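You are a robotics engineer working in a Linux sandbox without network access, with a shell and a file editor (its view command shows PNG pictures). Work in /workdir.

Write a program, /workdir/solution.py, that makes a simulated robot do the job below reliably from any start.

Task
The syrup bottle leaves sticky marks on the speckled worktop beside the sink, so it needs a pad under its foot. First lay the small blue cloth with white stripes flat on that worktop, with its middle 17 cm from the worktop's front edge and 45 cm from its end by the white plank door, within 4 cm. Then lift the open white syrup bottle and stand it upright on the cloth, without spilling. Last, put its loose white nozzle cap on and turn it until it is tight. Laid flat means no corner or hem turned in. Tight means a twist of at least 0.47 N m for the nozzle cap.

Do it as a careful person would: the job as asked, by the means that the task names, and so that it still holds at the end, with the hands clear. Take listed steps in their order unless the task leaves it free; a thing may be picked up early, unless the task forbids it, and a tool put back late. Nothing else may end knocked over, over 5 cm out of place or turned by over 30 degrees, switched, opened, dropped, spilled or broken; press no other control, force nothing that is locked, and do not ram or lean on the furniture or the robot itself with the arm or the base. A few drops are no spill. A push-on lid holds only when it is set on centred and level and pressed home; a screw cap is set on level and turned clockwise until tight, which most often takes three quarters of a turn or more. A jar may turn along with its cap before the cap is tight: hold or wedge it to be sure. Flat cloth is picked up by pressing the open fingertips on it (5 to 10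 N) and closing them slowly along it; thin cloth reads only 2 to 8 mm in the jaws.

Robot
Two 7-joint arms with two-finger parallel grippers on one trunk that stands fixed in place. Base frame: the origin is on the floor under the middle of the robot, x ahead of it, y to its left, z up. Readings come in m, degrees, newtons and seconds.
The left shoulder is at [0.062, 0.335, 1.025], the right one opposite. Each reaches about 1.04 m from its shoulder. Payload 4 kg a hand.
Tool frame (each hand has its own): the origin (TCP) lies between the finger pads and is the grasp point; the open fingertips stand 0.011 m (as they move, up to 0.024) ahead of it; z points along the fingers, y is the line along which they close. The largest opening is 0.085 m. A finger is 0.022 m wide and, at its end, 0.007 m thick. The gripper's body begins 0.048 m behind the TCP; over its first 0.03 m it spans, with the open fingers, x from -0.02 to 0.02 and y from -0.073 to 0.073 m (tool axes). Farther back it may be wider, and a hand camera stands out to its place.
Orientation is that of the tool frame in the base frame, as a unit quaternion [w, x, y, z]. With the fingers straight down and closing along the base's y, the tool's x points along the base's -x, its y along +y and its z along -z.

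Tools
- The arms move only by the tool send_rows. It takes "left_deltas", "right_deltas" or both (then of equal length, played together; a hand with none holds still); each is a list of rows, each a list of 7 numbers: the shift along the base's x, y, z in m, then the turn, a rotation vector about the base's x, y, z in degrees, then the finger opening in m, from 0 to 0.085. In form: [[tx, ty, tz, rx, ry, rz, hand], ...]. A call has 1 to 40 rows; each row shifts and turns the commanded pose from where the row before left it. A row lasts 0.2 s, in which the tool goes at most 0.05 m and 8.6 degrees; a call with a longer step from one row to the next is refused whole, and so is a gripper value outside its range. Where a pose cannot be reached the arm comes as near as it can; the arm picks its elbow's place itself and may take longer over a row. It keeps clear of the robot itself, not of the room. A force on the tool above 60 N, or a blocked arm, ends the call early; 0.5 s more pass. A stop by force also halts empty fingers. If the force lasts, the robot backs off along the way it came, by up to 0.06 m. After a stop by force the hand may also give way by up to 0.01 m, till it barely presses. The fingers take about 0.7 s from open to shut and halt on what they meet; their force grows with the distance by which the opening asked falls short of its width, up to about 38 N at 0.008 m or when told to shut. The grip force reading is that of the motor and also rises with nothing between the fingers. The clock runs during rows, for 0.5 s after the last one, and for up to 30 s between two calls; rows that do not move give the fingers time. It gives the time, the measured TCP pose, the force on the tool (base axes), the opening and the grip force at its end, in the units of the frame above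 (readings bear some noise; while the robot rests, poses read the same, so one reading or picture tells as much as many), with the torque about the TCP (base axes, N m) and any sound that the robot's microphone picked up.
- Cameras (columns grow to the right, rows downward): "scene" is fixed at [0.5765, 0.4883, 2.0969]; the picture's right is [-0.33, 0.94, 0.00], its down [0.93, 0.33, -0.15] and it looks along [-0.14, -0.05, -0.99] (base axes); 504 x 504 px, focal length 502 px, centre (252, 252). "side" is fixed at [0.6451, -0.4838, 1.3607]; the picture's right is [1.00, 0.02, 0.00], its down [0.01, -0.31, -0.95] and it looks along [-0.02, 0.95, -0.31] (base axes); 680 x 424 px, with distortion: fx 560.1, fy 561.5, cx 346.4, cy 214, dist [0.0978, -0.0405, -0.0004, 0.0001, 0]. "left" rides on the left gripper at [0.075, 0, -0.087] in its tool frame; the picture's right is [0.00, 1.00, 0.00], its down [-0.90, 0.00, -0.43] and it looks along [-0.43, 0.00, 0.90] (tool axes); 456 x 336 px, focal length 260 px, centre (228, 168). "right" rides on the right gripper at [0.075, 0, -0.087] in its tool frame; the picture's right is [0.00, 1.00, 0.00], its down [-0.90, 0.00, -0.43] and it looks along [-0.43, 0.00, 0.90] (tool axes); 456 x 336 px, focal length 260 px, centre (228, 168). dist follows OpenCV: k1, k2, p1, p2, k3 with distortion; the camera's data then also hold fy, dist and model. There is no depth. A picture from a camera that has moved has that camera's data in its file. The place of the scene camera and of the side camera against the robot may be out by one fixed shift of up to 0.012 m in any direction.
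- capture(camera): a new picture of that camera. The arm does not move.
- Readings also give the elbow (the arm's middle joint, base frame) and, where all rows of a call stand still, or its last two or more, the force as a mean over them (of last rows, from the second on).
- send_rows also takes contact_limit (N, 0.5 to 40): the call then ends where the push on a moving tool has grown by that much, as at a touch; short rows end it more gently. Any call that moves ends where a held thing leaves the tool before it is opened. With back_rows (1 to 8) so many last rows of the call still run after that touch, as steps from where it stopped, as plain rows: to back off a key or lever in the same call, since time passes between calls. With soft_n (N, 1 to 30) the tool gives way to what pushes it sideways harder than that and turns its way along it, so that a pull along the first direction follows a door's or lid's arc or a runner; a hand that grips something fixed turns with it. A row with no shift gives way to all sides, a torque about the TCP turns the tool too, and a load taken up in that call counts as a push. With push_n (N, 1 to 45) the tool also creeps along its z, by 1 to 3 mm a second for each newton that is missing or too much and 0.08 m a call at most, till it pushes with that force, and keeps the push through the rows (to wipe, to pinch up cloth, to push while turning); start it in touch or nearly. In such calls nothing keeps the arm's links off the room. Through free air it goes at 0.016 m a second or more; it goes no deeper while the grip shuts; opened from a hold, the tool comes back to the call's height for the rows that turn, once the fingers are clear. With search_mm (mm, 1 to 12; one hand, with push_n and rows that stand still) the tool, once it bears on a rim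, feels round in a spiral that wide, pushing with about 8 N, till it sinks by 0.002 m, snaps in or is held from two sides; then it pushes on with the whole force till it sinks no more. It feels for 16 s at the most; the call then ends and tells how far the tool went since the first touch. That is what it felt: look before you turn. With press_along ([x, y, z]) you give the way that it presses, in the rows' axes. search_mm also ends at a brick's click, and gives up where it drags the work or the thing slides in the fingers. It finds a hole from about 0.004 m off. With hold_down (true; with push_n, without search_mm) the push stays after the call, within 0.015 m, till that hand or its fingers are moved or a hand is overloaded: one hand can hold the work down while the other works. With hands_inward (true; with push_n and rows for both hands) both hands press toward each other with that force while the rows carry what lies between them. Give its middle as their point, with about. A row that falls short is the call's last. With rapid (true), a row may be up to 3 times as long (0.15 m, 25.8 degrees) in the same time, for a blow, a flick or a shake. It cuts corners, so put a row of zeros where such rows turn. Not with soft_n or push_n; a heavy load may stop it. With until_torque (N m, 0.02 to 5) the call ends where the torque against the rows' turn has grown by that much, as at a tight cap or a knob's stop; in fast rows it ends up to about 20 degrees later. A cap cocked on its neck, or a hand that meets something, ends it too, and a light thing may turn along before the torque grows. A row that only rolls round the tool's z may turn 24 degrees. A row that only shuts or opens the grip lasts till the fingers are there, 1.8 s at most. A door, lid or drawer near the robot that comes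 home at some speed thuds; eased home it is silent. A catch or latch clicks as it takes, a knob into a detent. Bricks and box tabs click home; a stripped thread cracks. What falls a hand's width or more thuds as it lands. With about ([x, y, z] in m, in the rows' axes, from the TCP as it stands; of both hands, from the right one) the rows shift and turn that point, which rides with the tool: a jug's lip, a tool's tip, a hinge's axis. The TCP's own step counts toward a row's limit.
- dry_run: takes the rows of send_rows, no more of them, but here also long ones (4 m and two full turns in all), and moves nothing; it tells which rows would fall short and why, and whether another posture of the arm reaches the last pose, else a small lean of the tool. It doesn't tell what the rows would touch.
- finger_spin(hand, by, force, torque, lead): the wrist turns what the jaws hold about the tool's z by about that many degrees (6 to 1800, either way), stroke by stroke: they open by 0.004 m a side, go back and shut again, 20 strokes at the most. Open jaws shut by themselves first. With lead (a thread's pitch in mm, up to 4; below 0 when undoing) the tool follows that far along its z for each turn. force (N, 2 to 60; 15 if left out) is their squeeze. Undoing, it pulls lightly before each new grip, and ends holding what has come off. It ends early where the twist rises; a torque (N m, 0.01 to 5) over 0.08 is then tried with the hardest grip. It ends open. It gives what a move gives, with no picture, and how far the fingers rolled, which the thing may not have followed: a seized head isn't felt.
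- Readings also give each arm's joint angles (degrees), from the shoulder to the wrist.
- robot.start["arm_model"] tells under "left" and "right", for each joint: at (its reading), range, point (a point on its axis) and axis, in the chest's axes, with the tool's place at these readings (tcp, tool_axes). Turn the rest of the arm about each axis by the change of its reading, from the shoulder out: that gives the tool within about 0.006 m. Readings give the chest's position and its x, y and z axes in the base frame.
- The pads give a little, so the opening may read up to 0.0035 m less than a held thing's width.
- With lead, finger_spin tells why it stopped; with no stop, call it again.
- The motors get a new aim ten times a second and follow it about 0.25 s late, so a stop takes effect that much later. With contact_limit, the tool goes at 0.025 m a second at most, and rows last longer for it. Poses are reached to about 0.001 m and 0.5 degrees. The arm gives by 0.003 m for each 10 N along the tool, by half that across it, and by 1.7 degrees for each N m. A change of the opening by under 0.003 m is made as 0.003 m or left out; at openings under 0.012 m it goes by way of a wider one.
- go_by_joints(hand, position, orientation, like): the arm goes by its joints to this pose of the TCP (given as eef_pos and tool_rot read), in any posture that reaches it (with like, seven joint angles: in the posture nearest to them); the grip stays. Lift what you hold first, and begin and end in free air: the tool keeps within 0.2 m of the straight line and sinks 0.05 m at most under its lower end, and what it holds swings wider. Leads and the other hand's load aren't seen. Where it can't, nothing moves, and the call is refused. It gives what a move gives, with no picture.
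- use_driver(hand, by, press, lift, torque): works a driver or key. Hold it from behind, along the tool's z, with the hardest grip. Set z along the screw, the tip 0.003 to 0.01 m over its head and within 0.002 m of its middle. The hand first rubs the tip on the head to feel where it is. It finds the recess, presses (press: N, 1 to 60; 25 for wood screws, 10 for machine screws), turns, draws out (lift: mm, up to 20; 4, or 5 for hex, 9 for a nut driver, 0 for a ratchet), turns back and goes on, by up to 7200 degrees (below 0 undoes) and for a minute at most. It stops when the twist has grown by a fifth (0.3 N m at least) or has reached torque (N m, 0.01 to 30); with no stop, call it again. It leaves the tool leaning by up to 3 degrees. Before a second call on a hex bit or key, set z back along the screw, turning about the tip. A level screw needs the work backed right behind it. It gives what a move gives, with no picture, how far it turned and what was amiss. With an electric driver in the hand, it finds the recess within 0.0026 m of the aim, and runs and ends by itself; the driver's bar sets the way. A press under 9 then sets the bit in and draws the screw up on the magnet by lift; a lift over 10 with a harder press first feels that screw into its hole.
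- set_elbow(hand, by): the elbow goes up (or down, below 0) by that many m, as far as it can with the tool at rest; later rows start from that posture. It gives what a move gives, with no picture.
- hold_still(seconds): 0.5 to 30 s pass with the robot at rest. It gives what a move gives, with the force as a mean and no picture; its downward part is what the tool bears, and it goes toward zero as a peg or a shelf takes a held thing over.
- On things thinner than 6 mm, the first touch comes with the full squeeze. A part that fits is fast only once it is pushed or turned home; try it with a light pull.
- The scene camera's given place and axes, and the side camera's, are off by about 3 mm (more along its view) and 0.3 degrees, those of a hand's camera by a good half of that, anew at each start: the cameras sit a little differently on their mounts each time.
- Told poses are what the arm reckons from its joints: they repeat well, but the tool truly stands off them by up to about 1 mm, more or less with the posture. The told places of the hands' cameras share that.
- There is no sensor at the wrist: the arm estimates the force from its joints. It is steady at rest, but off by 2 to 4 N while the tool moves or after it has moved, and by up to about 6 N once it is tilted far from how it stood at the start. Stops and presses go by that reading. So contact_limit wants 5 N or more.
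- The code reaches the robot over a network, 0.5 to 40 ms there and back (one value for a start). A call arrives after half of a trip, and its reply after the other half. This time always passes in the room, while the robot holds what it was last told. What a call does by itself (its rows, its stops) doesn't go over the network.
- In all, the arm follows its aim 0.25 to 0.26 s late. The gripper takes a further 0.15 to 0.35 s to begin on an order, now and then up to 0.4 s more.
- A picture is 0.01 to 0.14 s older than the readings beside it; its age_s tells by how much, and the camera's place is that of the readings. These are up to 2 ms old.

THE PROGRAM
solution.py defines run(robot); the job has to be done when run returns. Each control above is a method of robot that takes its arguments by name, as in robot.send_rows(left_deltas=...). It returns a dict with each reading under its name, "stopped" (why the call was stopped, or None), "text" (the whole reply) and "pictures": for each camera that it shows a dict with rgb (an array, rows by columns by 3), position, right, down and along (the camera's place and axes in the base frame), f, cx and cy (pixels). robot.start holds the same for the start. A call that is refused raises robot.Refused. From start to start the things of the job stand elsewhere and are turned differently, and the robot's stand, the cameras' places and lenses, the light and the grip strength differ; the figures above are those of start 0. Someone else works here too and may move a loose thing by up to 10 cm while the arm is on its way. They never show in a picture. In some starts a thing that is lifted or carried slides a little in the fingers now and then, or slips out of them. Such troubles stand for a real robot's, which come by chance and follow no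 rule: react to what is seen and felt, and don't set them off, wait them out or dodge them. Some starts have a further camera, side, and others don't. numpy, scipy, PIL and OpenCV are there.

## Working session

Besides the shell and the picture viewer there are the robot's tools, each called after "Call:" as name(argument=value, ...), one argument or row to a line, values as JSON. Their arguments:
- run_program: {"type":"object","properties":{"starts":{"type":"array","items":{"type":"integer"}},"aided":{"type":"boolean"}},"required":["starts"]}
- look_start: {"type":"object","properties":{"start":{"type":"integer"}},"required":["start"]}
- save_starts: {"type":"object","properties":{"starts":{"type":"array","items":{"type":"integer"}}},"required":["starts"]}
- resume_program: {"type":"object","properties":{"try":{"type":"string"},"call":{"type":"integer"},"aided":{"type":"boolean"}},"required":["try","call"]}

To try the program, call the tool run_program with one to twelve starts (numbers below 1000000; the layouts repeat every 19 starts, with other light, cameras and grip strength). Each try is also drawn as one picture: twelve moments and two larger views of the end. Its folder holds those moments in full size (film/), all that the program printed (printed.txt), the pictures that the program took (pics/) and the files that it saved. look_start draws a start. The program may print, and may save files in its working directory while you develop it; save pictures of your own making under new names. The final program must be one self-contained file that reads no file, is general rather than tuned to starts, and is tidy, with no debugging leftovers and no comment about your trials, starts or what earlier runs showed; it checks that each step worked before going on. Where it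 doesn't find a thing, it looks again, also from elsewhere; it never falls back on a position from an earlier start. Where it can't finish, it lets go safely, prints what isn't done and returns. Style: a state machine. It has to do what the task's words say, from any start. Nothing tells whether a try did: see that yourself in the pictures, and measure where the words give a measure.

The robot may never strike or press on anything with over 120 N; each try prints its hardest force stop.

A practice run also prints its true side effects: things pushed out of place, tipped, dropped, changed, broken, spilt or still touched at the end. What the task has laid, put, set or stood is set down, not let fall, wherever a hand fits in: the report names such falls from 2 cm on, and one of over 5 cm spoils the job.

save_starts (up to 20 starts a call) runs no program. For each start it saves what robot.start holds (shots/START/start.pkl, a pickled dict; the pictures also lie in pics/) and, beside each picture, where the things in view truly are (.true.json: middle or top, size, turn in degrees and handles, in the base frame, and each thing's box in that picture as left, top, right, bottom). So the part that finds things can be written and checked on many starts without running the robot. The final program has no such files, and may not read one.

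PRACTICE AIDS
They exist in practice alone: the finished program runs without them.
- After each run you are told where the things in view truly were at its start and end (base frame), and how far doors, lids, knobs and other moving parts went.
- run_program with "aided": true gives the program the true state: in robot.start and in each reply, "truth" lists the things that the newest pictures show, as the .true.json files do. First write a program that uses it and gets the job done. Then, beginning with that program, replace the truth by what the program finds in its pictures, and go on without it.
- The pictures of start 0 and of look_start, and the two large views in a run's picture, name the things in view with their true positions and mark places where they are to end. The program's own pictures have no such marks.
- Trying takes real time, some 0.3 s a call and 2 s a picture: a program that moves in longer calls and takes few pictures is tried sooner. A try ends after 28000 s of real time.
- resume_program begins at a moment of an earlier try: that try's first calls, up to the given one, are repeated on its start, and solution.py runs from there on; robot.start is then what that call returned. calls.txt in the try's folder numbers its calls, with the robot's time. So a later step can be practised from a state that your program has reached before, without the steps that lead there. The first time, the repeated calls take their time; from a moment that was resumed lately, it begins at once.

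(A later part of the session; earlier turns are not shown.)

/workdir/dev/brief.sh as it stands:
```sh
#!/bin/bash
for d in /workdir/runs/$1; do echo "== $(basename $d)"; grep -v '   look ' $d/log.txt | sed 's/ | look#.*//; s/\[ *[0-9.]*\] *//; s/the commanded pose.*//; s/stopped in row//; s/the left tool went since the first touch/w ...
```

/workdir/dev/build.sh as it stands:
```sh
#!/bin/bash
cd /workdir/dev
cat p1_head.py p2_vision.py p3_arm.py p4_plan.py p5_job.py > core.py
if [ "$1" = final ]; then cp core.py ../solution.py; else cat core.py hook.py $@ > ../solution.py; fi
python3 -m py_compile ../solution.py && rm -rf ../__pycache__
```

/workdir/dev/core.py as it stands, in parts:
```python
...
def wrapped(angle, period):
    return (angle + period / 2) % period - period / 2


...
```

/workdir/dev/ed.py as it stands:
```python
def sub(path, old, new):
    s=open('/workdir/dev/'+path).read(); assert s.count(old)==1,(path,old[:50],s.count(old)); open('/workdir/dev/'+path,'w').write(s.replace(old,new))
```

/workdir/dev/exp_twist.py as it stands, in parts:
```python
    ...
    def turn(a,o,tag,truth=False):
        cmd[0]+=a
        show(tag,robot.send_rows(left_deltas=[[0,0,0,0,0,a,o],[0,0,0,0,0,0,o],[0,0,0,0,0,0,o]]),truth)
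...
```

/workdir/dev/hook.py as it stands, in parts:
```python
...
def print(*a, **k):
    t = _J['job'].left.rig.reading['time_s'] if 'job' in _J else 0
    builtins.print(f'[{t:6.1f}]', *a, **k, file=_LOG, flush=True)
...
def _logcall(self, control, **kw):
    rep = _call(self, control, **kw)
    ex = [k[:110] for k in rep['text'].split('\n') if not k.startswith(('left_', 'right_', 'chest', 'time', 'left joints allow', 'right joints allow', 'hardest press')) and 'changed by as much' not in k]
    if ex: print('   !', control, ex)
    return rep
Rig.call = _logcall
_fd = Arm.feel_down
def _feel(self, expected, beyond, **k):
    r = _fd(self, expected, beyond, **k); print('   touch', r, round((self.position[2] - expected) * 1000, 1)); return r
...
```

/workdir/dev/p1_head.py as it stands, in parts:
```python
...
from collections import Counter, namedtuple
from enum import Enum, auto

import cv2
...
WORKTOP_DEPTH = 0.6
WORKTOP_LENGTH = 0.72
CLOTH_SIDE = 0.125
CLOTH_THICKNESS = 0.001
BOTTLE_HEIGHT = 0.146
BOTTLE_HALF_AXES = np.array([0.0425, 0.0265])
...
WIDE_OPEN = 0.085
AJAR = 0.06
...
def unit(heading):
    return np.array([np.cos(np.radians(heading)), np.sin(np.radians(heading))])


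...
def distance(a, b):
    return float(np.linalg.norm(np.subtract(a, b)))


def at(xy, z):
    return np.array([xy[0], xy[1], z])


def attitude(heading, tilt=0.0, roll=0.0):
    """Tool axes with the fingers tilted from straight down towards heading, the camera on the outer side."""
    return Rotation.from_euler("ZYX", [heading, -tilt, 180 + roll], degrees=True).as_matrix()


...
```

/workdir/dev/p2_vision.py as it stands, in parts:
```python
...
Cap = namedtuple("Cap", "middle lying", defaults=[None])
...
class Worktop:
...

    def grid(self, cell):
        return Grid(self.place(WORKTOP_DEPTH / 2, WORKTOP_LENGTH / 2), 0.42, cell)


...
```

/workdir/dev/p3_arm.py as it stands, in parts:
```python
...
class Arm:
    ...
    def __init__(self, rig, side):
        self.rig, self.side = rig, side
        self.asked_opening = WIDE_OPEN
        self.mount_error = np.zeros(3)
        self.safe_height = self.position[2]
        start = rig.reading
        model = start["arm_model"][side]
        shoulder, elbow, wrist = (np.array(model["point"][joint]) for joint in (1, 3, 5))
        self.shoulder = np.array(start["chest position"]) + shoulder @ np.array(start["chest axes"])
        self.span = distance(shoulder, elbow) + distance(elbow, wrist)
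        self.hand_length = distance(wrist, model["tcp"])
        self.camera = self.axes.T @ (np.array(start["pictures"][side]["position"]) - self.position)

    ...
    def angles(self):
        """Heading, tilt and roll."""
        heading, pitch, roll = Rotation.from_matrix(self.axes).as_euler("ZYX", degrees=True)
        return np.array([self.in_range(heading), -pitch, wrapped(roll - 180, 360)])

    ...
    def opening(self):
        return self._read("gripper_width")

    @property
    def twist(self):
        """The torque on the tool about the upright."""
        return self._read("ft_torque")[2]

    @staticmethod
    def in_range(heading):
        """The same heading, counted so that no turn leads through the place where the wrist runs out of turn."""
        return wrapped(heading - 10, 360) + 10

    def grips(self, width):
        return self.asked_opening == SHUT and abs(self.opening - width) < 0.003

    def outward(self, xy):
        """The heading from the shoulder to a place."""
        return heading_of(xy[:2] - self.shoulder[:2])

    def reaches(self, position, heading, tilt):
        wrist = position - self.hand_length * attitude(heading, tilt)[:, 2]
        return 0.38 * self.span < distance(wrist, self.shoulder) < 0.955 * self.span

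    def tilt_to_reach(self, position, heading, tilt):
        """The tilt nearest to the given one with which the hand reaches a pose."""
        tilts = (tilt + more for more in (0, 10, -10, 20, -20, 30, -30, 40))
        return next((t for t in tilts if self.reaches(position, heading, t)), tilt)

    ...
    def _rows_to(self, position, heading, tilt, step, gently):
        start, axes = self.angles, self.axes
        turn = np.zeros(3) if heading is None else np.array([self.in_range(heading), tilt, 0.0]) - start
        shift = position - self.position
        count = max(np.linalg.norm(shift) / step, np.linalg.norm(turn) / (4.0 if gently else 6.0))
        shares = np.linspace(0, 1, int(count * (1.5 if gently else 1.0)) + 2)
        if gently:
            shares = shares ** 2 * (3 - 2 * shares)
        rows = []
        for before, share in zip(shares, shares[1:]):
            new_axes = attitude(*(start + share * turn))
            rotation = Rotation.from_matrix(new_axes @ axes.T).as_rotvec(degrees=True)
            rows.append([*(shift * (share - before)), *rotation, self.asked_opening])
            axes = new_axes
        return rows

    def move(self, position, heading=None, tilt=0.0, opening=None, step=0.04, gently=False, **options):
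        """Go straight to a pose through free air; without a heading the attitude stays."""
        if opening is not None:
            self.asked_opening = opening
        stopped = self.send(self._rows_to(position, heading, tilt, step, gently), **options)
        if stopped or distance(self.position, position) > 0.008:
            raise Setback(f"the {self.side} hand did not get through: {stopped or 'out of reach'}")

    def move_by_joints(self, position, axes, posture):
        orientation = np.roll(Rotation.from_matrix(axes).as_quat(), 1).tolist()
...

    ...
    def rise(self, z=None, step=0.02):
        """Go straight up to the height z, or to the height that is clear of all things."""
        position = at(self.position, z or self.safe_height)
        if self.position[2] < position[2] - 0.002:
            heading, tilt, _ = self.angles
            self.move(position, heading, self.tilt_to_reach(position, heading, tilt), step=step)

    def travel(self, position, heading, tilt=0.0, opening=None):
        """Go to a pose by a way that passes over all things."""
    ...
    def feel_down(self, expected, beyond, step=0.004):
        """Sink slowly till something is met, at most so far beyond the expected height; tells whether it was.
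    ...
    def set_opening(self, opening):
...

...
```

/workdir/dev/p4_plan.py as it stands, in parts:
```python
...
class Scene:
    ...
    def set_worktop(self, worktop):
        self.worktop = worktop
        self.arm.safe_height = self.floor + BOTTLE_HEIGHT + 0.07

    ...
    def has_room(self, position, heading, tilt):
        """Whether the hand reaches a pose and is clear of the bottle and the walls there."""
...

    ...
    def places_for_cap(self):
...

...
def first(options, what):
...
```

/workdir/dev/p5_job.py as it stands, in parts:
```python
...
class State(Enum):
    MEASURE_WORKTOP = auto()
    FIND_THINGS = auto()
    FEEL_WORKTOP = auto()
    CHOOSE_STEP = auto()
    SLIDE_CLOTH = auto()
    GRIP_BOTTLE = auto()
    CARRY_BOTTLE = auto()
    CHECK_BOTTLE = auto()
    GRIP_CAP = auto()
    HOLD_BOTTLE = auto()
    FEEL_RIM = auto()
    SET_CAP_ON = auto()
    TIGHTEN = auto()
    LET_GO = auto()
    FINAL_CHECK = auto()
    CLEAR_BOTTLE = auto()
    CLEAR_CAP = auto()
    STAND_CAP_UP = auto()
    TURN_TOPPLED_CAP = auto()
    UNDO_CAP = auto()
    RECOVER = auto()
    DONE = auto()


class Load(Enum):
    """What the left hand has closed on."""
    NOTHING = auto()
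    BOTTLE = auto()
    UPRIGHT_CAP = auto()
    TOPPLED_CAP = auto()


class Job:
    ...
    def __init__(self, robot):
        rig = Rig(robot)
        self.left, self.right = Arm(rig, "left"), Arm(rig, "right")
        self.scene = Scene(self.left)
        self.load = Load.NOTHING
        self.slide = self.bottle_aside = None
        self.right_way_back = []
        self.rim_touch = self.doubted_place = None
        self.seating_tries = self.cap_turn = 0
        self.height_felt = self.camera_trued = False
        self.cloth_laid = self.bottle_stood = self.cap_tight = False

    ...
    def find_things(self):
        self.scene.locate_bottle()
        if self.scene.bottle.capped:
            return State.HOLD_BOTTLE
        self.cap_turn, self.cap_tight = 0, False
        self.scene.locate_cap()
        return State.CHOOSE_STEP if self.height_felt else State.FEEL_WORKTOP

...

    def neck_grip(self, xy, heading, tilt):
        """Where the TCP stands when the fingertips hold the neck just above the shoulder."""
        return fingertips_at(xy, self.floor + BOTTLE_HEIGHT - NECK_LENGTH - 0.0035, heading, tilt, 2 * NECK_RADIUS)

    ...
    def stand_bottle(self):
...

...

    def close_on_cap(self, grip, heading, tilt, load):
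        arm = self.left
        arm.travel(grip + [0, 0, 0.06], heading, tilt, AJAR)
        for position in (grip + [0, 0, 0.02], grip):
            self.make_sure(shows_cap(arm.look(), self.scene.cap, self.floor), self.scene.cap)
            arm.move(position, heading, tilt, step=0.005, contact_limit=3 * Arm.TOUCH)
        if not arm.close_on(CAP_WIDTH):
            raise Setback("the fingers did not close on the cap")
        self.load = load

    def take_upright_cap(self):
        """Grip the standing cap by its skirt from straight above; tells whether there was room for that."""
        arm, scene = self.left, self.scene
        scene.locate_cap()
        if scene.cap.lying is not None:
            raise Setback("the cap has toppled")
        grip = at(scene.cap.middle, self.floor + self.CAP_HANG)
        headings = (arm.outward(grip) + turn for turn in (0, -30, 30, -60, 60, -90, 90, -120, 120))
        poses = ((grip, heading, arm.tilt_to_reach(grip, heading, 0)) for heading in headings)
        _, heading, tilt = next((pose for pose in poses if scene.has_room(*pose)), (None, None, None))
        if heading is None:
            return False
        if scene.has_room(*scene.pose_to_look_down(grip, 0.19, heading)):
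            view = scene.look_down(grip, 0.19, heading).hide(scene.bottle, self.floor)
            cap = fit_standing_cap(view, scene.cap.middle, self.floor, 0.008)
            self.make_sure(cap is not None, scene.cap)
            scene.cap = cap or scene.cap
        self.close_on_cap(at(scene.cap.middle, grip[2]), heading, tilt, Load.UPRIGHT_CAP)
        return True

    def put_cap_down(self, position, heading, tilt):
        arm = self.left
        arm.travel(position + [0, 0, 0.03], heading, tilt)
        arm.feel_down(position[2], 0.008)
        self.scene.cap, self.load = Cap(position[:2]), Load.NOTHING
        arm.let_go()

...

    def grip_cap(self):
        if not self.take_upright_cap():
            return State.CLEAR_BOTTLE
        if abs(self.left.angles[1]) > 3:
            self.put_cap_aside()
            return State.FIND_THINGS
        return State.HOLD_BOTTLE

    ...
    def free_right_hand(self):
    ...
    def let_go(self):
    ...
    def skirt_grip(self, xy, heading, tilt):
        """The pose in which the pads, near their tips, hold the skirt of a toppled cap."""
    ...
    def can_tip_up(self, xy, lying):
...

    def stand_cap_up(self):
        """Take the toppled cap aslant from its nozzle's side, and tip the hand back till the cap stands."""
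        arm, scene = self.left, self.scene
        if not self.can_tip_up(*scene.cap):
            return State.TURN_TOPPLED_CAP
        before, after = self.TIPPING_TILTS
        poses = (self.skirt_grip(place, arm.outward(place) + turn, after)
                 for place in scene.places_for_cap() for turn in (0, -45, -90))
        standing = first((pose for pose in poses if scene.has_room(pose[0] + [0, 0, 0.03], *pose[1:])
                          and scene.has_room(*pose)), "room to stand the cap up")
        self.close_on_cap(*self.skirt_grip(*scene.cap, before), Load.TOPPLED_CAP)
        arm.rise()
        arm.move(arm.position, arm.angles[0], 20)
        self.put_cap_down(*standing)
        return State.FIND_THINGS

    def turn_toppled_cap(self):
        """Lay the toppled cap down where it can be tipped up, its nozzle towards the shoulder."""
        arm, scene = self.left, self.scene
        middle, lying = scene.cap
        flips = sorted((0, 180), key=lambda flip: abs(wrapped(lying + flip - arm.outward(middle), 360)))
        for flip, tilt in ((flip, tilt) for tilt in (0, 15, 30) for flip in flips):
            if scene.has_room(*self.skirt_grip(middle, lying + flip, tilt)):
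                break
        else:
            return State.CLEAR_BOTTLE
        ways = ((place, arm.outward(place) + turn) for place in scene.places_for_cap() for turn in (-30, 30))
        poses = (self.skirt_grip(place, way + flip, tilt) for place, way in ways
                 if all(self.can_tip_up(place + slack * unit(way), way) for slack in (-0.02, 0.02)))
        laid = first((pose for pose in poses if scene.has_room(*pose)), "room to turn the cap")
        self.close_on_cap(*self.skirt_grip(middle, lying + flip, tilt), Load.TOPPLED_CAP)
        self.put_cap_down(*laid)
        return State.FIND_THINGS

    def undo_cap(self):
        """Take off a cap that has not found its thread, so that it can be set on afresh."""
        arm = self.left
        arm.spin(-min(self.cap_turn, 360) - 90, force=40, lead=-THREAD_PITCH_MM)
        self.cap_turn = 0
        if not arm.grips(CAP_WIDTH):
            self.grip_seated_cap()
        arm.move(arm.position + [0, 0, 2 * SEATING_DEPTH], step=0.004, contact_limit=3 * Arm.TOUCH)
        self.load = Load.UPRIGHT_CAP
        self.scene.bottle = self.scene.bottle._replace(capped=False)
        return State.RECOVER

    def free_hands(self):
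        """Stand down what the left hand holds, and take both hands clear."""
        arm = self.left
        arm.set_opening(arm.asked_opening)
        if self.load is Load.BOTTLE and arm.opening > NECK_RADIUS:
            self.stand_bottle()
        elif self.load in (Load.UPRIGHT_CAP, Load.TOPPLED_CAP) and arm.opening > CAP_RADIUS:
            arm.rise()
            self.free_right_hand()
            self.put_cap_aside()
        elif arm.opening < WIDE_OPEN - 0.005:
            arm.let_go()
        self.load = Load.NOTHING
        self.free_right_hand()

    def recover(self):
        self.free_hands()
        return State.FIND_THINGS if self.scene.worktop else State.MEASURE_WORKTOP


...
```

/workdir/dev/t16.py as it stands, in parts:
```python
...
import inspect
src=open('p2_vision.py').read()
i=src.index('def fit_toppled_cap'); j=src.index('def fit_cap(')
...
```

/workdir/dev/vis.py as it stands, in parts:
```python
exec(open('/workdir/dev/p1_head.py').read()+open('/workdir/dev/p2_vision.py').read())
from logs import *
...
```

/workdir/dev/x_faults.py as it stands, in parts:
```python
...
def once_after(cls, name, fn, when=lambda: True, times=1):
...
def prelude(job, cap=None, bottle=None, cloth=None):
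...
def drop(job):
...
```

```bash
cd /workdir/dev && for f in p1_head p2_vision p3_arm p4_plan p5_job; do cp $f.py old/${f}_028.py; done && python3 - <<'EOF'
from ed import sub
sub('p1_head.py','from enum import Enum, auto\n','from contextlib import suppress\nfrom enum import Enum, auto\n')
sub('p1_head.py','''WORKTOP_LENGTH = 0.72
''','''WORKTOP_LENGTH = 0.72
# Where the shelf and the wall cupboard begin: from the worktop's front, from its end and above it.
OVERHEAD_CORNERS = np.array([[0.38, 0.0, 0.57], [0.295, 0.7, 0.51]])
''')
sub('p2_vision.py','''    def grid(self, cell):''','''    def gap_overhead(self, point):
        """The distance from a point to the shelf and the wall cupboard."""
        local = at(self.axes @ (point[:2] - self.corner), point[2] - self.height)
        return np.linalg.norm(np.maximum(OVERHEAD_CORNERS - local, 0), axis=1).min()

    def grid(self, cell):''')
sub('p3_arm.py','''        self.safe_height = self.position[2]
''','''        self.safe_height = self.position[2]
        self.worktop = None
''')
sub('p3_arm.py','''        self.span = distance(shoulder, elbow) + distance(elbow, wrist)
''','''        self.upper_arm, self.forearm = distance(shoulder, elbow), distance(elbow, wrist)
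''')
sub('p3_arm.py','''        wrist = position - self.hand_length * attitude(heading, tilt)[:, 2]
        return 0.38 * self.span < distance(wrist, self.shoulder) < 0.955 * self.span
''','''        """Whether a pose leaves play in the elbow and the wrist, and room above the wrist."""
        fingers = attitude(heading, tilt)[:, 2]
        wrist = position - self.hand_length * fingers
        span = distance(wrist, self.shoulder)
        if not 0.38 < span / (self.upper_arm + self.forearm) < 0.955:
            return False
        slope = (np.arcsin((wrist - self.shoulder)[2] / span)
                 - np.arccos((self.forearm ** 2 + span ** 2 - self.upper_arm ** 2) / (2 * self.forearm * span)))
        bend = np.degrees(np.arccos(fingers @ at(np.cos(slope) * unit(self.outward(wrist)), np.sin(slope))))
        return bend < 110 and (self.worktop is None or self.worktop.gap_overhead(wrist) > 0.085)
''')
sub('p3_arm.py','''            self.move(position, heading, self.tilt_to_reach(position, heading, tilt), step=step)
''','''            self.move(position, heading, self.tilt_to_reach(position, heading, max(tilt, 0)), step=step)

    def unwind(self):
        """Bring the joints back to the middle of their ranges, high above the things, if that can be done."""
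        position = at(self.position, self.safe_height + 0.05)
        with suppress(Setback):
            self.rise(position[2])
        if self.position[2] > self.safe_height - 0.01:
            heading = self.outward(position)
            axes = attitude(heading, self.tilt_to_reach(position, heading, 0))
            with suppress(Setback):
                self.move_by_joints(position, axes, [-heading, 15, 0, 80, 0, 80, 0])
''')
sub('p4_plan.py','''        self.worktop = worktop
        self.arm.safe''','''        self.worktop = self.arm.worktop = worktop
        self.arm.safe''')
sub('p5_job.py','''    UPRIGHT_CAP = auto()
    TOPPLED_CAP = auto()
''','''    CAP = auto()
''')
sub('p5_job.py','''        self.slide = self.bottle_aside = None
''','''        self.slide = self.bottle_aside = self.cap_grip = None
''')
sub('p5_job.py','''    def close_on_cap(self, grip, heading, tilt, load):''','''    def close_on_cap(self, grip, heading, tilt):''')
sub('p5_job.py','''        self.load = load
''','''        self.load, self.cap_grip = Load.CAP, (grip[2], tilt)
''')
sub('p5_job.py','''heading, tilt, Load.UPRIGHT_CAP)''','''heading, tilt)''')
s=open('p5_job.py').read()
a=s.index('    def put_cap_down('); b=s.index('    def grip_cap(')
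s=s[:a]+'''    def room_to_put_cap(self, position, heading, tilt):
        return all(self.scene.has_room(position + [0, 0, above], heading, tilt) for above in (0.0, 0.05))

    def put_cap_down(self, position, heading, tilt):
        """Carry the cap to a place and set it down; the hand leans back only once it is low."""
        arm, above = self.left, position + [0, 0, 0.05]
        arm.travel(above, heading, max(tilt, 0))
        arm.move(above, heading, tilt)
        arm.feel_down(position[2], 0.008)
        self.scene.cap, self.load = Cap(position[:2]), Load.NOTHING
        arm.let_go()

    def put_cap_aside(self):
        """Put the cap down at a free place in just the way it was taken up."""
        height, tilt = self.cap_grip
        poses = ((at(place, height), self.left.outward(place) + turn, tilt)
                 for place in self.scene.places_for_cap() for turn in (-30, 30))
        self.put_cap_down(*first((pose for pose in poses if self.room_to_put_cap(*pose)), "free place for the cap"))

'''+s[b:]
a=s.index('    def stand_cap_up('); b=s.index('    def turn_toppled_cap(')
s=s[:a]+'''    def stand_cap_up(self):
        """Take the toppled cap aslant from its nozzle's side, and tip the hand back till the cap stands."""
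        arm, scene = self.left, self.scene
        if not self.can_tip_up(*scene.cap):
            return State.TURN_TOPPLED_CAP
        before, after = self.TIPPING_TILTS
        poses = (self.skirt_grip(place, arm.outward(place) + turn, after)
                 for place in scene.places_for_cap() for turn in (-90, 90, -45, 45, 0))
        standing = first((pose for pose in poses if self.room_to_put_cap(*pose)), "room to stand the cap up")
        self.close_on_cap(*self.skirt_grip(*scene.cap, before))
        arm.unwind()
        self.put_cap_down(*standing)
        arm.unwind()
        return State.FIND_THINGS

'''+s[b:]
a=s.index('    def free_hands('); b=s.index('    def recover(')
s=s[:a]+'''    def free_hands(self):
        """Stand down what the left hand holds, and take both hands clear."""
        arm = self.left
        arm.set_opening(arm.asked_opening)
        if arm.opening < 0.004:
            self.load = Load.NOTHING
        if self.load is Load.BOTTLE:
            self.stand_bottle()
        if self.load is Load.NOTHING:
            arm.set_opening(max(arm.asked_opening, AJAR))
        with suppress(Setback):
            arm.rise()
        self.free_right_hand()
        arm.unwind()
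        if self.load is Load.CAP:
            self.put_cap_aside()
        arm.set_opening(WIDE_OPEN)

'''+s[b:]
open('p5_job.py','w').write(s)
sub('p5_job.py','''        laid = first((pose for pose in poses if scene.has_room(*pose)), "room to turn the cap")
        self.close_on_cap(*self.skirt_grip(middle, lying + flip, tilt), Load.TOPPLED_CAP)
        self.put_cap_down(*laid)
''','''        laid = first((pose for pose in poses if self.room_to_put_cap(*pose)), "room to turn the cap")
        self.close_on_cap(*self.skirt_grip(middle, lying + flip, tilt))
        self.put_cap_down(*laid)
        arm.unwind()
''')
sub('p5_job.py','''        self.cap_turn = 0
        if not arm.grips''','''        self.cap_turn, self.cap_tight = 0, False
        if not arm.grips''')
sub('p5_job.py','''self.load = Load.UPRIGHT_CAP
        self.scene.bottle''','''self.load = Load.CAP
        self.scene.bottle''')
sub('p5_job.py','''        if abs(self.left.angles[1]) > 3:
''','''        if abs(self.left.angles[1]) > 3:
            # A cap that had to be taken aslant is put nearer, to be taken again from straight above.
''')
sub('hook.py','''    if ex: print('   !', control, ex)
''','''    if ex: print('   !', control, ex)
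    if control in ('finger_spin', 'go_by_joints') and kw['hand'] == 'left': print('   look joints', control, np.round(rep['left_joint angles']).tolist())
    q = np.abs(rep['left_joint angles'])
    if q[5] > 113 or q[4] > 150 or q[6] > 168: print('   !joints', np.round(rep['left_joint angles']).astype(int).tolist())
''')
EOF
grep -n "UPRIGHT\|TOPPLED_CAP\b\|\.span" p*.py; sed -n '/def can_tip_up/,/def stand_cap_up/p;/def turn_toppled_cap/,/def undo_cap/p' p5_job.py
```

```text
p5_job.py:22:    TURN_TOPPLED_CAP = auto()
p5_job.py:460:            return State.TURN_TOPPLED_CAP
    def can_tip_up(self, xy, lying):
        pose = self.skirt_grip(xy, lying, self.TIPPING_TILTS[0])
        return abs(wrapped(lying - self.left.outward(xy), 360)) < 45 and self.scene.has_room(*pose)

    def stand_cap_up(self):
    def turn_toppled_cap(self):
        """Lay the toppled cap down where it can be tipped up, its nozzle towards the shoulder."""
        arm, scene = self.left, self.scene
        middle, lying = scene.cap
        flips = sorted((0, 180), key=lambda flip: abs(wrapped(lying + flip - arm.outward(middle), 360)))
        for flip, tilt in ((flip, tilt) for tilt in (0, 15, 30) for flip in flips):
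            if scene.has_room(*self.skirt_grip(middle, lying + flip, tilt)):
                break
        else:
            return State.CLEAR_BOTTLE
        ways = ((place, arm.outward(place) + turn) for place in scene.places_for_cap() for turn in (-30, 30))
        poses = (self.skirt_grip(place, way + flip, tilt) for place, way in ways
                 if all(self.can_tip_up(place + slack * unit(way), way) for slack in (-0.02, 0.02)))
        laid = first((pose for pose in poses if self.room_to_put_cap(*pose)), "room to turn the cap")
        self.close_on_cap(*self.skirt_grip(middle, lying + flip, tilt))
        self.put_cap_down(*laid)
        arm.unwind()
        return State.FIND_THINGS

    def undo_cap(self):
```

```bash
cd /workdir/dev && python3 - <<'EOF'
from ed import sub
sub('p5_job.py','''        return all(self.scene.has_room(position + [0, 0, above], heading, tilt) for above in (0.0, 0.05))
''','''        above = position + [0, 0, 0.05]
        way_down = ((above, heading, max(tilt, 0)), (above, heading, tilt), (position, heading, tilt))
        return all(self.scene.has_room(*pose) for pose in way_down)
''')
sub('p5_job.py','''for turn in (-30, 30))
        poses = (self.skirt_grip(place, way + flip, tilt) for place, way in ways
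                 if all(self.can_tip_up(place + slack * unit(way), way) for slack in (-0.02, 0.02)))
''','''for turn in (-25, 25))
        # Once let go, the cap may roll a little.
        poses = (self.skirt_grip(place, way + flip, tilt) for place, way in ways
                 if all(self.can_tip_up(place + shift * unit(way), way + roll)
                        for shift in (-0.015, 0.015) for roll in (-15, 15)))
''')
sub('p3_arm.py','''np.array([self.in_range(heading), -pitch,''','''np.array([self.in_range(heading, self.position), -pitch,''')
sub('p3_arm.py','''    @staticmethod
    def in_range(heading):
        """The same heading, counted so that no turn leads through the place where the wrist runs out of turn."""
        return wrapped(heading - 10, 360) + 10
''','''    def in_range(self, heading, position):
        """The same heading, counted so that no turn leads through the place where the wrist runs out of turn."""
        return self.outward(position) + wrapped(heading - self.outward(position), 360)
''')
sub('p3_arm.py','''        turn = np.zeros(3) if heading is None else np.array([self.in_range(heading), tilt, 0.0]) - start''','''        turn = np.zeros(3) if heading is None else np.array([self.in_range(heading, position), tilt, 0.0]) - start''')
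EOF
cat > x_set2.py <<'EOF'
def drop_at(job, z, tilt=0):
    def fn(r):
        job.left.move(at(job.left.position, job.floor + z), job.left.angles[0], tilt)
        return drop(job)(r)
    return lambda job_: once_after(Job, 'grip_cap', fn)
SCENARIO = {
 10: lambda job: drop_at(job, 0.16)(job),
 11: lambda job: drop_at(job, 0.10, 30)(job),
 12: lambda job: drop_at(job, 0.20, 10)(job),
 13: lambda job: once_after(Job, 'feel_rim', drop(job)),
 15: lambda job: once_after(Job, 'tighten', lambda r: State.UNDO_CAP),
 16: lambda job: once_after(Job, 'feel_rim', drop(job)),
 17: lambda job: once_after(Job, 'hold_bottle', drop(job)),
 1: lambda job: (prelude(job, cloth=(0.095, -0.03)), drop_at(job, 0.13, -20)(job)),
}
EOF
./build.sh x_faults.py x_set2.py
```

```text
(no output)
```

Call:
run_program(
  starts=[10,11,12,13,15,16,17,1],
  aided=true,
)

```text
start 10: the program ran to its end; ended at 251 s after 152 calls; force stops 0; side effects: none; picture: runs/030_start10/film.png
truly, at the start (base frame, m): dish cloth middle [0.703, 0.347, 0.911], its own corners [[0.641, 0.415, 0.913], [0.639, 0.29, 0.912], [0.763, 0.282, 0.911], [0.765, 0.407, 0.912]], 100% lying open; left counter worktop top [0.638, 0.468, 0.91], turned -90.0 degrees; syrup bottle middle [0.512, 0.603, 0.983], turned -8.0 degrees; nozzle cap middle [0.48, 0.21, 0.94], turned 90.0 degrees
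truly, at the end (base frame, m): dish cloth middle [0.501, 0.373, 0.911], its own corners [[0.439, 0.441, 0.913], [0.436, 0.316, 0.912], [0.56, 0.307, 0.911], [0.563, 0.432, 0.912]], 100% lying open; left counter worktop top [0.638, 0.468, 0.91], turned -90.0 degrees; syrup bottle middle [0.499, 0.37, 0.984], turned 48.0 degrees; nozzle cap middle [0.499, 0.37, 1.07], turned 88.0 degrees
truly, parts that move: second light switch rocker turns from -7 (shut) to 7 (open) degrees: 7 at the start, 7 to 7 on the way, 7 at the end; light switch rocker turns from -7 (shut) to 7 (open) degrees: 7 at the start, 7 to 7 on the way, 7 at the end; fridge switch rocker turns from -7 (shut) to 7 (open) degrees: 7 at the start, 7 to 7 on the way, 7 at the end

start 11: the program ran to its end; ended at 743 s after 495 calls; force stops 0; side effects: none; picture: runs/030_start11/film.png
truly, at the start (base frame, m): dish cloth middle [0.753, 0.347, 0.911], its own corners [[0.691, 0.415, 0.913], [0.689, 0.29, 0.912], [0.813, 0.282, 0.911], [0.815, 0.407, 0.912]], 100% lying open; left counter worktop top [0.688, 0.468, 0.91], turned -90.0 degrees; syrup bottle middle [0.562, 0.62, 0.983], turned -78.0 degrees; nozzle cap middle [0.53, 0.21, 0.94], turned 90.0 degrees; tap spout middle [0.85, -0.179, 1.182], turned to 0.0 degrees (shut 0.0, open 60.0)
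truly, at the end (base frame, m): dish cloth middle [0.548, 0.371, 0.911], its own corners [[0.487, 0.44, 0.913], [0.482, 0.314, 0.912], [0.606, 0.304, 0.911], [0.611, 0.43, 0.912]], 100% lying open; left counter worktop top [0.688, 0.468, 0.91], turned -90.0 degrees; syrup bottle middle [0.549, 0.37, 0.984], turned -122.0 degrees; nozzle cap middle [0.693, 0.197, 0.923], turned 95.0 degrees; plug middle [0.922, 0.011, 0.926], turned -90.0 degrees; tap spout middle [0.85, -0.179, 1.182], turned to 0.0 degrees (shut 0.0, open 60.0)
truly, parts that move: tap spout turns from 0 (shut) to 60 (open) degrees: 0 at the start, 0 to 0 on the way, 0 at the end

start 12: the program ran to its end; ended at 266 s after 165 calls; force stops 0; side effects: none; picture: runs/030_start12/film.png
truly, at the start (base frame, m): dish cloth middle [0.704, 0.397, 0.911], its own corners [[0.641, 0.465, 0.913], [0.639, 0.34, 0.912], [0.763, 0.331, 0.911], [0.766, 0.457, 0.912]], 100% lying open; left counter worktop top [0.638, 0.518, 0.91], turned -90.0 degrees; syrup bottle middle [0.56, 0.611, 0.983], turned -149.0 degrees; nozzle cap middle [0.48, 0.26, 0.94], turned 90.0 degrees; tap spout middle [0.8, -0.129, 1.182], turned to 0.0 degrees (shut 0.0, open 60.0)
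truly, at the end (base frame, m): dish cloth middle [0.497, 0.421, 0.911], its own corners [[0.435, 0.488, 0.913], [0.433, 0.363, 0.912], [0.557, 0.355, 0.911], [0.559, 0.48, 0.912]], 100% lying open; left counter worktop top [0.638, 0.518, 0.91], turned -90.0 degrees; syrup bottle middle [0.501, 0.418, 0.984], turned -123.0 degrees; nozzle cap middle [0.501, 0.418, 1.07], turned 108.0 degrees; sponge middle [0.42, -0.49, 0.926]
truly, parts that move: tap spout turns from 0 (shut) to 60 (open) degrees: 0 at the start, 0 to 0 on the way, 0 at the end; second light switch rocker turns from -7 (shut) to 7 (open) degrees: 7 at the start, 7 to 7 on the way, 7 at the end; light switch rocker turns from -7 (shut) to 7 (open) degrees: 7 at the start, 7 to 7 on the way, 7 at the end; tap lever turns from 0 (shut) to 40 (open) degrees: 0 at the start, 0 to 0 on the way, 0 at the end

start 13: the program ran to its end; ended at 401 s after 235 calls; force stops 0; side effects: none; picture: runs/030_start13/film.png
truly, at the start (base frame, m): dish cloth middle [0.704, 0.397, 0.911], its own corners [[0.641, 0.465, 0.913], [0.639, 0.34, 0.912], [0.763, 0.331, 0.911], [0.766, 0.457, 0.912]], 100% lying open; left counter worktop top [0.638, 0.518, 0.91], turned -90.0 degrees; syrup bottle middle [0.481, 0.534, 0.983], turned -43.0 degrees; nozzle cap middle [0.48, 0.26, 0.94], turned 90.0 degrees
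truly, at the end (base frame, m): dish cloth middle [0.493, 0.418, 0.911], its own corners [[0.43, 0.485, 0.913], [0.429, 0.36, 0.912], [0.553, 0.353, 0.911], [0.554, 0.478, 0.912]], 100% lying open; left counter worktop top [0.638, 0.518, 0.91], turned -90.0 degrees; syrup bottle middle [0.49, 0.418, 0.984], turned -119.0 degrees; nozzle cap middle [0.49, 0.418, 1.07], turned -118.0 degrees; tap spout middle [0.8, -0.129, 1.182], turned to 0.0 degrees (shut 0.0, open 60.0); sponge middle [0.42, -0.49, 0.926]
truly, parts that move: tap spout turns from 0 (shut) to 60 (open) degrees: 0 at the start, 0 to 0 on the way, 0 at the end

start 15: the program ran to its end; ended at 411 s after 204 calls; force stops 0; side effects: none; picture: runs/030_start15/film.png
truly, at the start (base frame, m): dish cloth middle [0.754, 0.447, 0.911], its own corners [[0.691, 0.515, 0.913], [0.689, 0.39, 0.912], [0.813, 0.381, 0.911], [0.816, 0.507, 0.912]], 100% lying open; left counter worktop top [0.688, 0.568, 0.91], turned -90.0 degrees; syrup bottle middle [0.527, 0.683, 0.983], turned -60.0 degrees; nozzle cap middle [0.53, 0.31, 0.94], turned 90.0 degrees; tap spout middle [0.85, -0.079, 1.182], turned to 0.0 degrees (shut 0.0, open 60.0)
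truly, at the end (base frame, m): dish cloth middle [0.547, 0.471, 0.911], its own corners [[0.484, 0.539, 0.913], [0.482, 0.414, 0.912], [0.606, 0.405, 0.911], [0.609, 0.531, 0.912]], 100% lying open; left counter worktop top [0.688, 0.568, 0.91], turned -90.0 degrees; syrup bottle middle [0.547, 0.47, 0.984], turned -135.0 degrees; nozzle cap middle [0.547, 0.47, 1.07], turned -118.0 degrees; sponge middle [0.47, -0.44, 0.926]
truly, parts that move: tap spout turns from 0 (shut) to 60 (open) degrees: 0 at the start, 0 to 0 on the way, 0 at the end; second light switch rocker turns from -7 (shut) to 7 (open) degrees: 7 at the start, 7 to 7 on the way, 7 at the end; light switch rocker turns from -7 (shut) to 7 (open) degrees: 7 at the start, 7 to 7 on the way, 7 at the end; fridge switch rocker turns from -7 (shut) to 7 (open) degrees: 7 at the start, 7 to 7 on the way, 7 at the end

start 16: the program ran to its end; ended at 482 s after 342 calls; force stops 0; side effects: none; picture: runs/030_start16/film.png
truly, at the start (base frame, m): dish cloth middle [0.704, 0.347, 0.911], its own corners [[0.641, 0.415, 0.913], [0.639, 0.29, 0.912], [0.763, 0.281, 0.911], [0.766, 0.407, 0.912]], 100% lying open; left counter worktop top [0.638, 0.468, 0.91], turned -90.0 degrees; syrup bottle middle [0.552, 0.544, 0.983], turned 30.0 degrees; nozzle cap middle [0.48, 0.21, 0.94], turned 90.0 degrees
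truly, at the end (base frame, m): dish cloth middle [0.498, 0.371, 0.911], its own corners [[0.436, 0.439, 0.911], [0.434, 0.313, 0.912], [0.558, 0.305, 0.911], [0.56, 0.431, 0.911]], 100% lying open; left counter worktop top [0.638, 0.468, 0.91], turned -90.0 degrees; syrup bottle middle [0.497, 0.377, 0.984], turned 50.0 degrees; nozzle cap middle [0.497, 0.377, 1.07], turned 31.0 degrees; tap spout middle [0.8, -0.179, 1.182], turned to 0.0 degrees (shut 0.0, open 60.0)
truly, parts that move: tap spout turns from 0 (shut) to 60 (open) degrees: 0 at the start, 0 to 0 on the way, 0 at the end; second light switch rocker turns from -7 (shut) to 7 (open) degrees: 7 at the start, 7 to 7 on the way, 7 at the end; light switch rocker turns from -7 (shut) to 7 (open) degrees: 7 at the start, 7 to 7 on the way, 7 at the end; fridge switch rocker turns from -7 (shut) to 7 (open) degrees: 7 at the start, 7 to 7 on the way, 7 at the end

start 17: the program ran to its end; ended at 395 s after 258 calls; force stops 0; side effects: syrup strawberry/cap on the floor; picture: runs/030_start17/film.png
truly, at the start (base frame, m): dish cloth middle [0.703, 0.347, 0.911], its own corners [[0.641, 0.415, 0.913], [0.639, 0.29, 0.912], [0.763, 0.282, 0.911], [0.765, 0.407, 0.912]], 100% lying open; left counter worktop top [0.638, 0.468, 0.91], turned -90.0 degrees; syrup bottle middle [0.644, 0.506, 0.983], turned -43.0 degrees; nozzle cap middle [0.48, 0.21, 0.94], turned 90.0 degrees; tap spout middle [0.8, -0.179, 1.182], turned to 0.0 degrees (shut 0.0, open 60.0)
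truly, at the end (base frame, m): dish cloth middle [0.494, 0.369, 0.911], its own corners [[0.431, 0.437, 0.913], [0.429, 0.311, 0.912], [0.553, 0.303, 0.911], [0.556, 0.429, 0.912]], 100% lying open; left counter worktop top [0.638, 0.468, 0.91], turned -90.0 degrees; syrup bottle middle [0.494, 0.367, 0.984], turned -123.0 degrees; tap spout middle [0.8, -0.179, 1.182], turned to 0.0 degrees (shut 0.0, open 60.0)
truly, parts that move: tap spout turns from 0 (shut) to 60 (open) degrees: 0 at the start, 0 to 0 on the way, 0 at the end; fridge switch rocker turns from -7 (shut) to 7 (open) degrees: 7 at the start, 7 to 7 on the way, 7 at the end

start 1: the program ran to its end; ended at 210 s after 158 calls; force stops 0; side effects: syrup strawberry/cap on the floor; picture: runs/030_start1/film.png
truly, at the start (base frame, m): dish cloth middle [0.654, 0.397, 0.911], its own corners [[0.591, 0.465, 0.913], [0.589, 0.34, 0.912], [0.713, 0.331, 0.911], [0.716, 0.457, 0.912]], 100% lying open; left counter worktop top [0.588, 0.518, 0.91], turned -90.0 degrees; syrup bottle middle [0.455, 0.571, 0.983], turned -73.0 degrees; nozzle cap middle [0.43, 0.26, 0.94], turned 90.0 degrees; tap spout middle [0.75, -0.129, 1.182], turned to 0.0 degrees (shut 0.0, open 60.0); plug middle [0.822, 0.061, 0.926], turned -90.0 degrees
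truly, at the end (base frame, m): dish cloth middle [0.448, 0.422, 0.911], its own corners [[0.385, 0.489, 0.913], [0.383, 0.364, 0.912], [0.507, 0.356, 0.911], [0.51, 0.481, 0.912]], 100% lying open; left counter worktop top [0.588, 0.518, 0.91], turned -90.0 degrees; syrup bottle middle [0.448, 0.421, 0.984], turned -118.0 degrees; tap spout middle [0.75, -0.129, 1.182], turned to 0.0 degrees (shut 0.0, open 60.0); sponge middle [0.37, -0.49, 0.926]
truly, parts that move: tap spout turns from 0 (shut) to 60 (open) degrees: 0 at the start, 0 to 0 on the way, 0 at the end; second light switch rocker turns from -7 (shut) to 7 (open) degrees: 7 at the start, 7 to 7 on the way, 7 at the end; light switch rocker turns from -7 (shut) to 7 (open) degrees: 7 at the start, 7 to 7 on the way, 7 at the end; fridge switch rocker turns from -7 (shut) to 7 (open) degrees: 7 at the start, 7 to 7 on the way, 7 at the end
```

```bash
cd /workdir/dev && cat > b2.sh <<'EOF'
#!/bin/bash
# digest from the first INJECT on
./brief.sh "$1" ${2:-100} | sed 's/^MEAS.*GRIP_CAP;INJECT/INJECT/; s/MEAS;FIND;FEEL;t [0-9.]*;CH;SLIDE_CLOTH;t [-0-9.]*;CH;GRIP_B;CARRY_B;//; s/LET_GO;FINAL_CHECK;//; s/5 (left hand): it sank and bears again, or is held from two sides; //g; s/goal \[.*//; s/\[went[^;]*;//g; s/the left hand did not get through/NOGO/g; s/left hand out of reach, approached as far as the arm can/OOR/g; s/STAND_CAP_UP/STAND/g; s/TURN_TOPPLED_CAP/TURN/g; s/is no longer where it was/moved/g' | cut -c1-${3:-1100}
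EOF
chmod +x b2.sh; ./b2.sh '030*'
```

```text
== 030_start1
INJECT after grip_cap; [heard: thud]; [heard: thud, thud, thud];GRIP_CAP: injected slip;RECOVER;FIND;Giving up: the cap is not to be seen;Not done: tightening the cap;
== 030_start10
INJECT after grip_cap; [heard: thud];GRIP_CAP: injected slip;RECOVER;FIND;CH;CHECK_B;GRIP_CAP;HOLD_B;FEEL_RIM;t 13.2;SET_CAP_ON;t -12.7;TIGHTEN; [333.0, 5, rose];twist 0.67 in 2;The job is done.;
== 030_start11
INJECT after grip_cap;GRIP_CAP: injected slip;RECOVER;FIND;CH;STAND;TURN;TURN: the cap moved;RECOVER;FIND;CH;STAND;TURN;t 0.8;FIND;CH;STAND; [heard: thud,  6 (left hand): the held thing left the tool; ;STAND: NOGO:  6 (left hand): the held thing left the tool; ;RECOVER;FIND;CH;STAND;TURN; [OOR: row 11 (row 11: joint 4, 6 at its end (1;!joints [11, 56, -11, 2, -3, 118, 72];TURN: NOGO: out of reach;RECOVER;!joints [11, 56, -11, 2, -3, 118, 72]; [ 4 (left hand): the held thing left the tool; ;RECOVER: NOGO:  4 (left hand): the held thing left the tool; ;RECOVER;FIND;CH;STAND;TURN; [OOR: row 7 (row 7: joint 4, 6 at its end (1 i;!joints [8, 56, 60, 2, -76, 115, 60];TURN: NOGO: out of reach;RECOVER;!joints [8, 56, 60, 2, -76, 115, 60]; [ 6 (left hand): the held thing left the tool; ;t 28.6;FIND;CH;STAND;TURN;t 0.3;FIND;CH;STAND; [OOR: row 8 (row 8: joint 4 at its end (1 is a;STAND: NOGO: out of reach;RECOVER;t 5.4;FIND;CH;STAND; [OOR: row 8 (row 8: joint 4 at its end (1 is a;STAND: NOGO: out of reach;RECOVER;t 2.3;FIND;CH;STAND;! go_by_joints [heard: thud, stopped (left hand): the held thi
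== 030_start12
INJECT after grip_cap; [heard: thud, thud];GRIP_CAP: injected slip;RECOVER;FIND;CH;CHECK_B;GRIP_CAP;HOLD_B;FEEL_RIM;t 12.7;SET_CAP_ON;t 0.4; TIGHTEN; [322.0, 4, rose];twist 0.68 in 2;The job is done.;
== 030_start13
t 0.5;CHECK_B;GRIP_CAP;HOLD_B;FEEL_RIM;t 13.3;INJECT after feel_rim; [heard: thud];FEEL_RIM: injected slip;RECOVER;FIND;CH;STAND;TURN;t 0.2;FIND;CH;STAND;t -2.0;!joints [-21, 48, -36, 17, -5, 118, 83];FIND;CH;CHECK_B;GRIP_CAP;HOLD_B;FEEL_RIM;t 12.9;SET_CAP_ON;t -13.0;TIGHTEN; [333.0, 5, rose];twist 0.75 in 2;The job is done.;
== 030_start15
t 0.3;CHECK_B;GRIP_CAP;HOLD_B;FEEL_RIM;t 13.0;SET_CAP_ON;t -12.7;TIGHTEN; [350.0, 5, rose];twist 0.64 in 3;INJECT after tighten;UNDO_CAP; [-401.0, 4, stopped: it has come off its thread and is still held];!joints [13, 35, 58, 66, -29, 94, -176];!joints [12, 35, 60, 61, -30, 99, -176];RECOVER;!joints [12, 35, 60, 61, -30, 99, -176];!joints [11, 36, 66, 51, -34, 109, -176];!joints [11, 36, 66, 51, -34, 109, -176];!joints [11, 36, 66, 51, -34, 109, -176];!joints [11, 36, 66, 51, -34, 109, -176];!joints [11, 36, 66, 51, -34, 109, -176];!joints [19, 31, 74, 54, -34, 104, -175];t 1.6;FIND;CH;CHECK_B;GRIP_CAP;HOLD_B;FEEL_RIM;t 13.5;SET_CAP_ON;t -13.2;TIGHTEN; [351.0, 5, rose];twist 0.72 in 11;The job is done.;
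== 030_start16
t 0.0;CHECK_B;GRIP_CAP;HOLD_B;FEEL_RIM;t 5.3;INJECT after feel_rim; [heard: thud];FEEL_RIM: injected slip;RECOVER; [ 4 (left hand): the held thing left the tool; ;t -2.3;FIND;CH;CHECK_B;GRIP_CAP;CLEAR_B;GRIP_B;CARRY_B; [ 5 (left hand): the held thing left the tool; ;CARRY_B: NOGO:  5 (left hand): the held thing left the tool; ;RECOVER;FIND;CH;CHECK_B;GRIP_CAP;CLEAR_B;GRIP_B;CARRY_B;t -2.1;FIND;CH;CLEAR_CAP;t -2.2;FIND;CH;GRIP_B;CARRY_B; [ 8 (left hand): the held thing left the tool; ;CARRY_B: NOGO:  8 (left hand): the held thing left the tool; ;RECOVER;FIND;CH;GRIP_B;CARRY_B;t -0.8;CHECK_B;GRIP_CAP;HOLD_B;FEEL_RIM;t 14.0;SET_CAP_ON;t -0.1; TIGHTEN; [332.0, 4, rose];twist 0.59 in 12;The job is done.;
== 030_start17
t 0.6;CHECK_B;GRIP_CAP;HOLD_B;INJECT after hold_bottle; [heard: thud];HOLD_B: injected slip;RECOVER;FIND;CH;STAND;TURN; [ 6 (left hand): the held thing left the tool; ;t 32.8;FIND;CH;STAND; [ 1 (left hand): the held thing left the tool; ;STAND: NOGO:  1 (left hand): the held thing left the tool; ;RECOVER;!joints [-31, 40, -1, 24, 1, 116, 90];FIND;CH;STAND;TURN;t 0.6;FIND;CH;STAND; [heard: thud,  13 (left hand): the held thing left the tool; ;! go_by_joints [heard: thud, thud, thud, thud];t -1.7; [OOR: row 3 (row 3: joint 6 at its end (1 is a;!joints [-32, 44, -1, 18, 1, 118, 90];FIND;Giving up: the cap is not to be seen;Not done: tightening the cap;
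```

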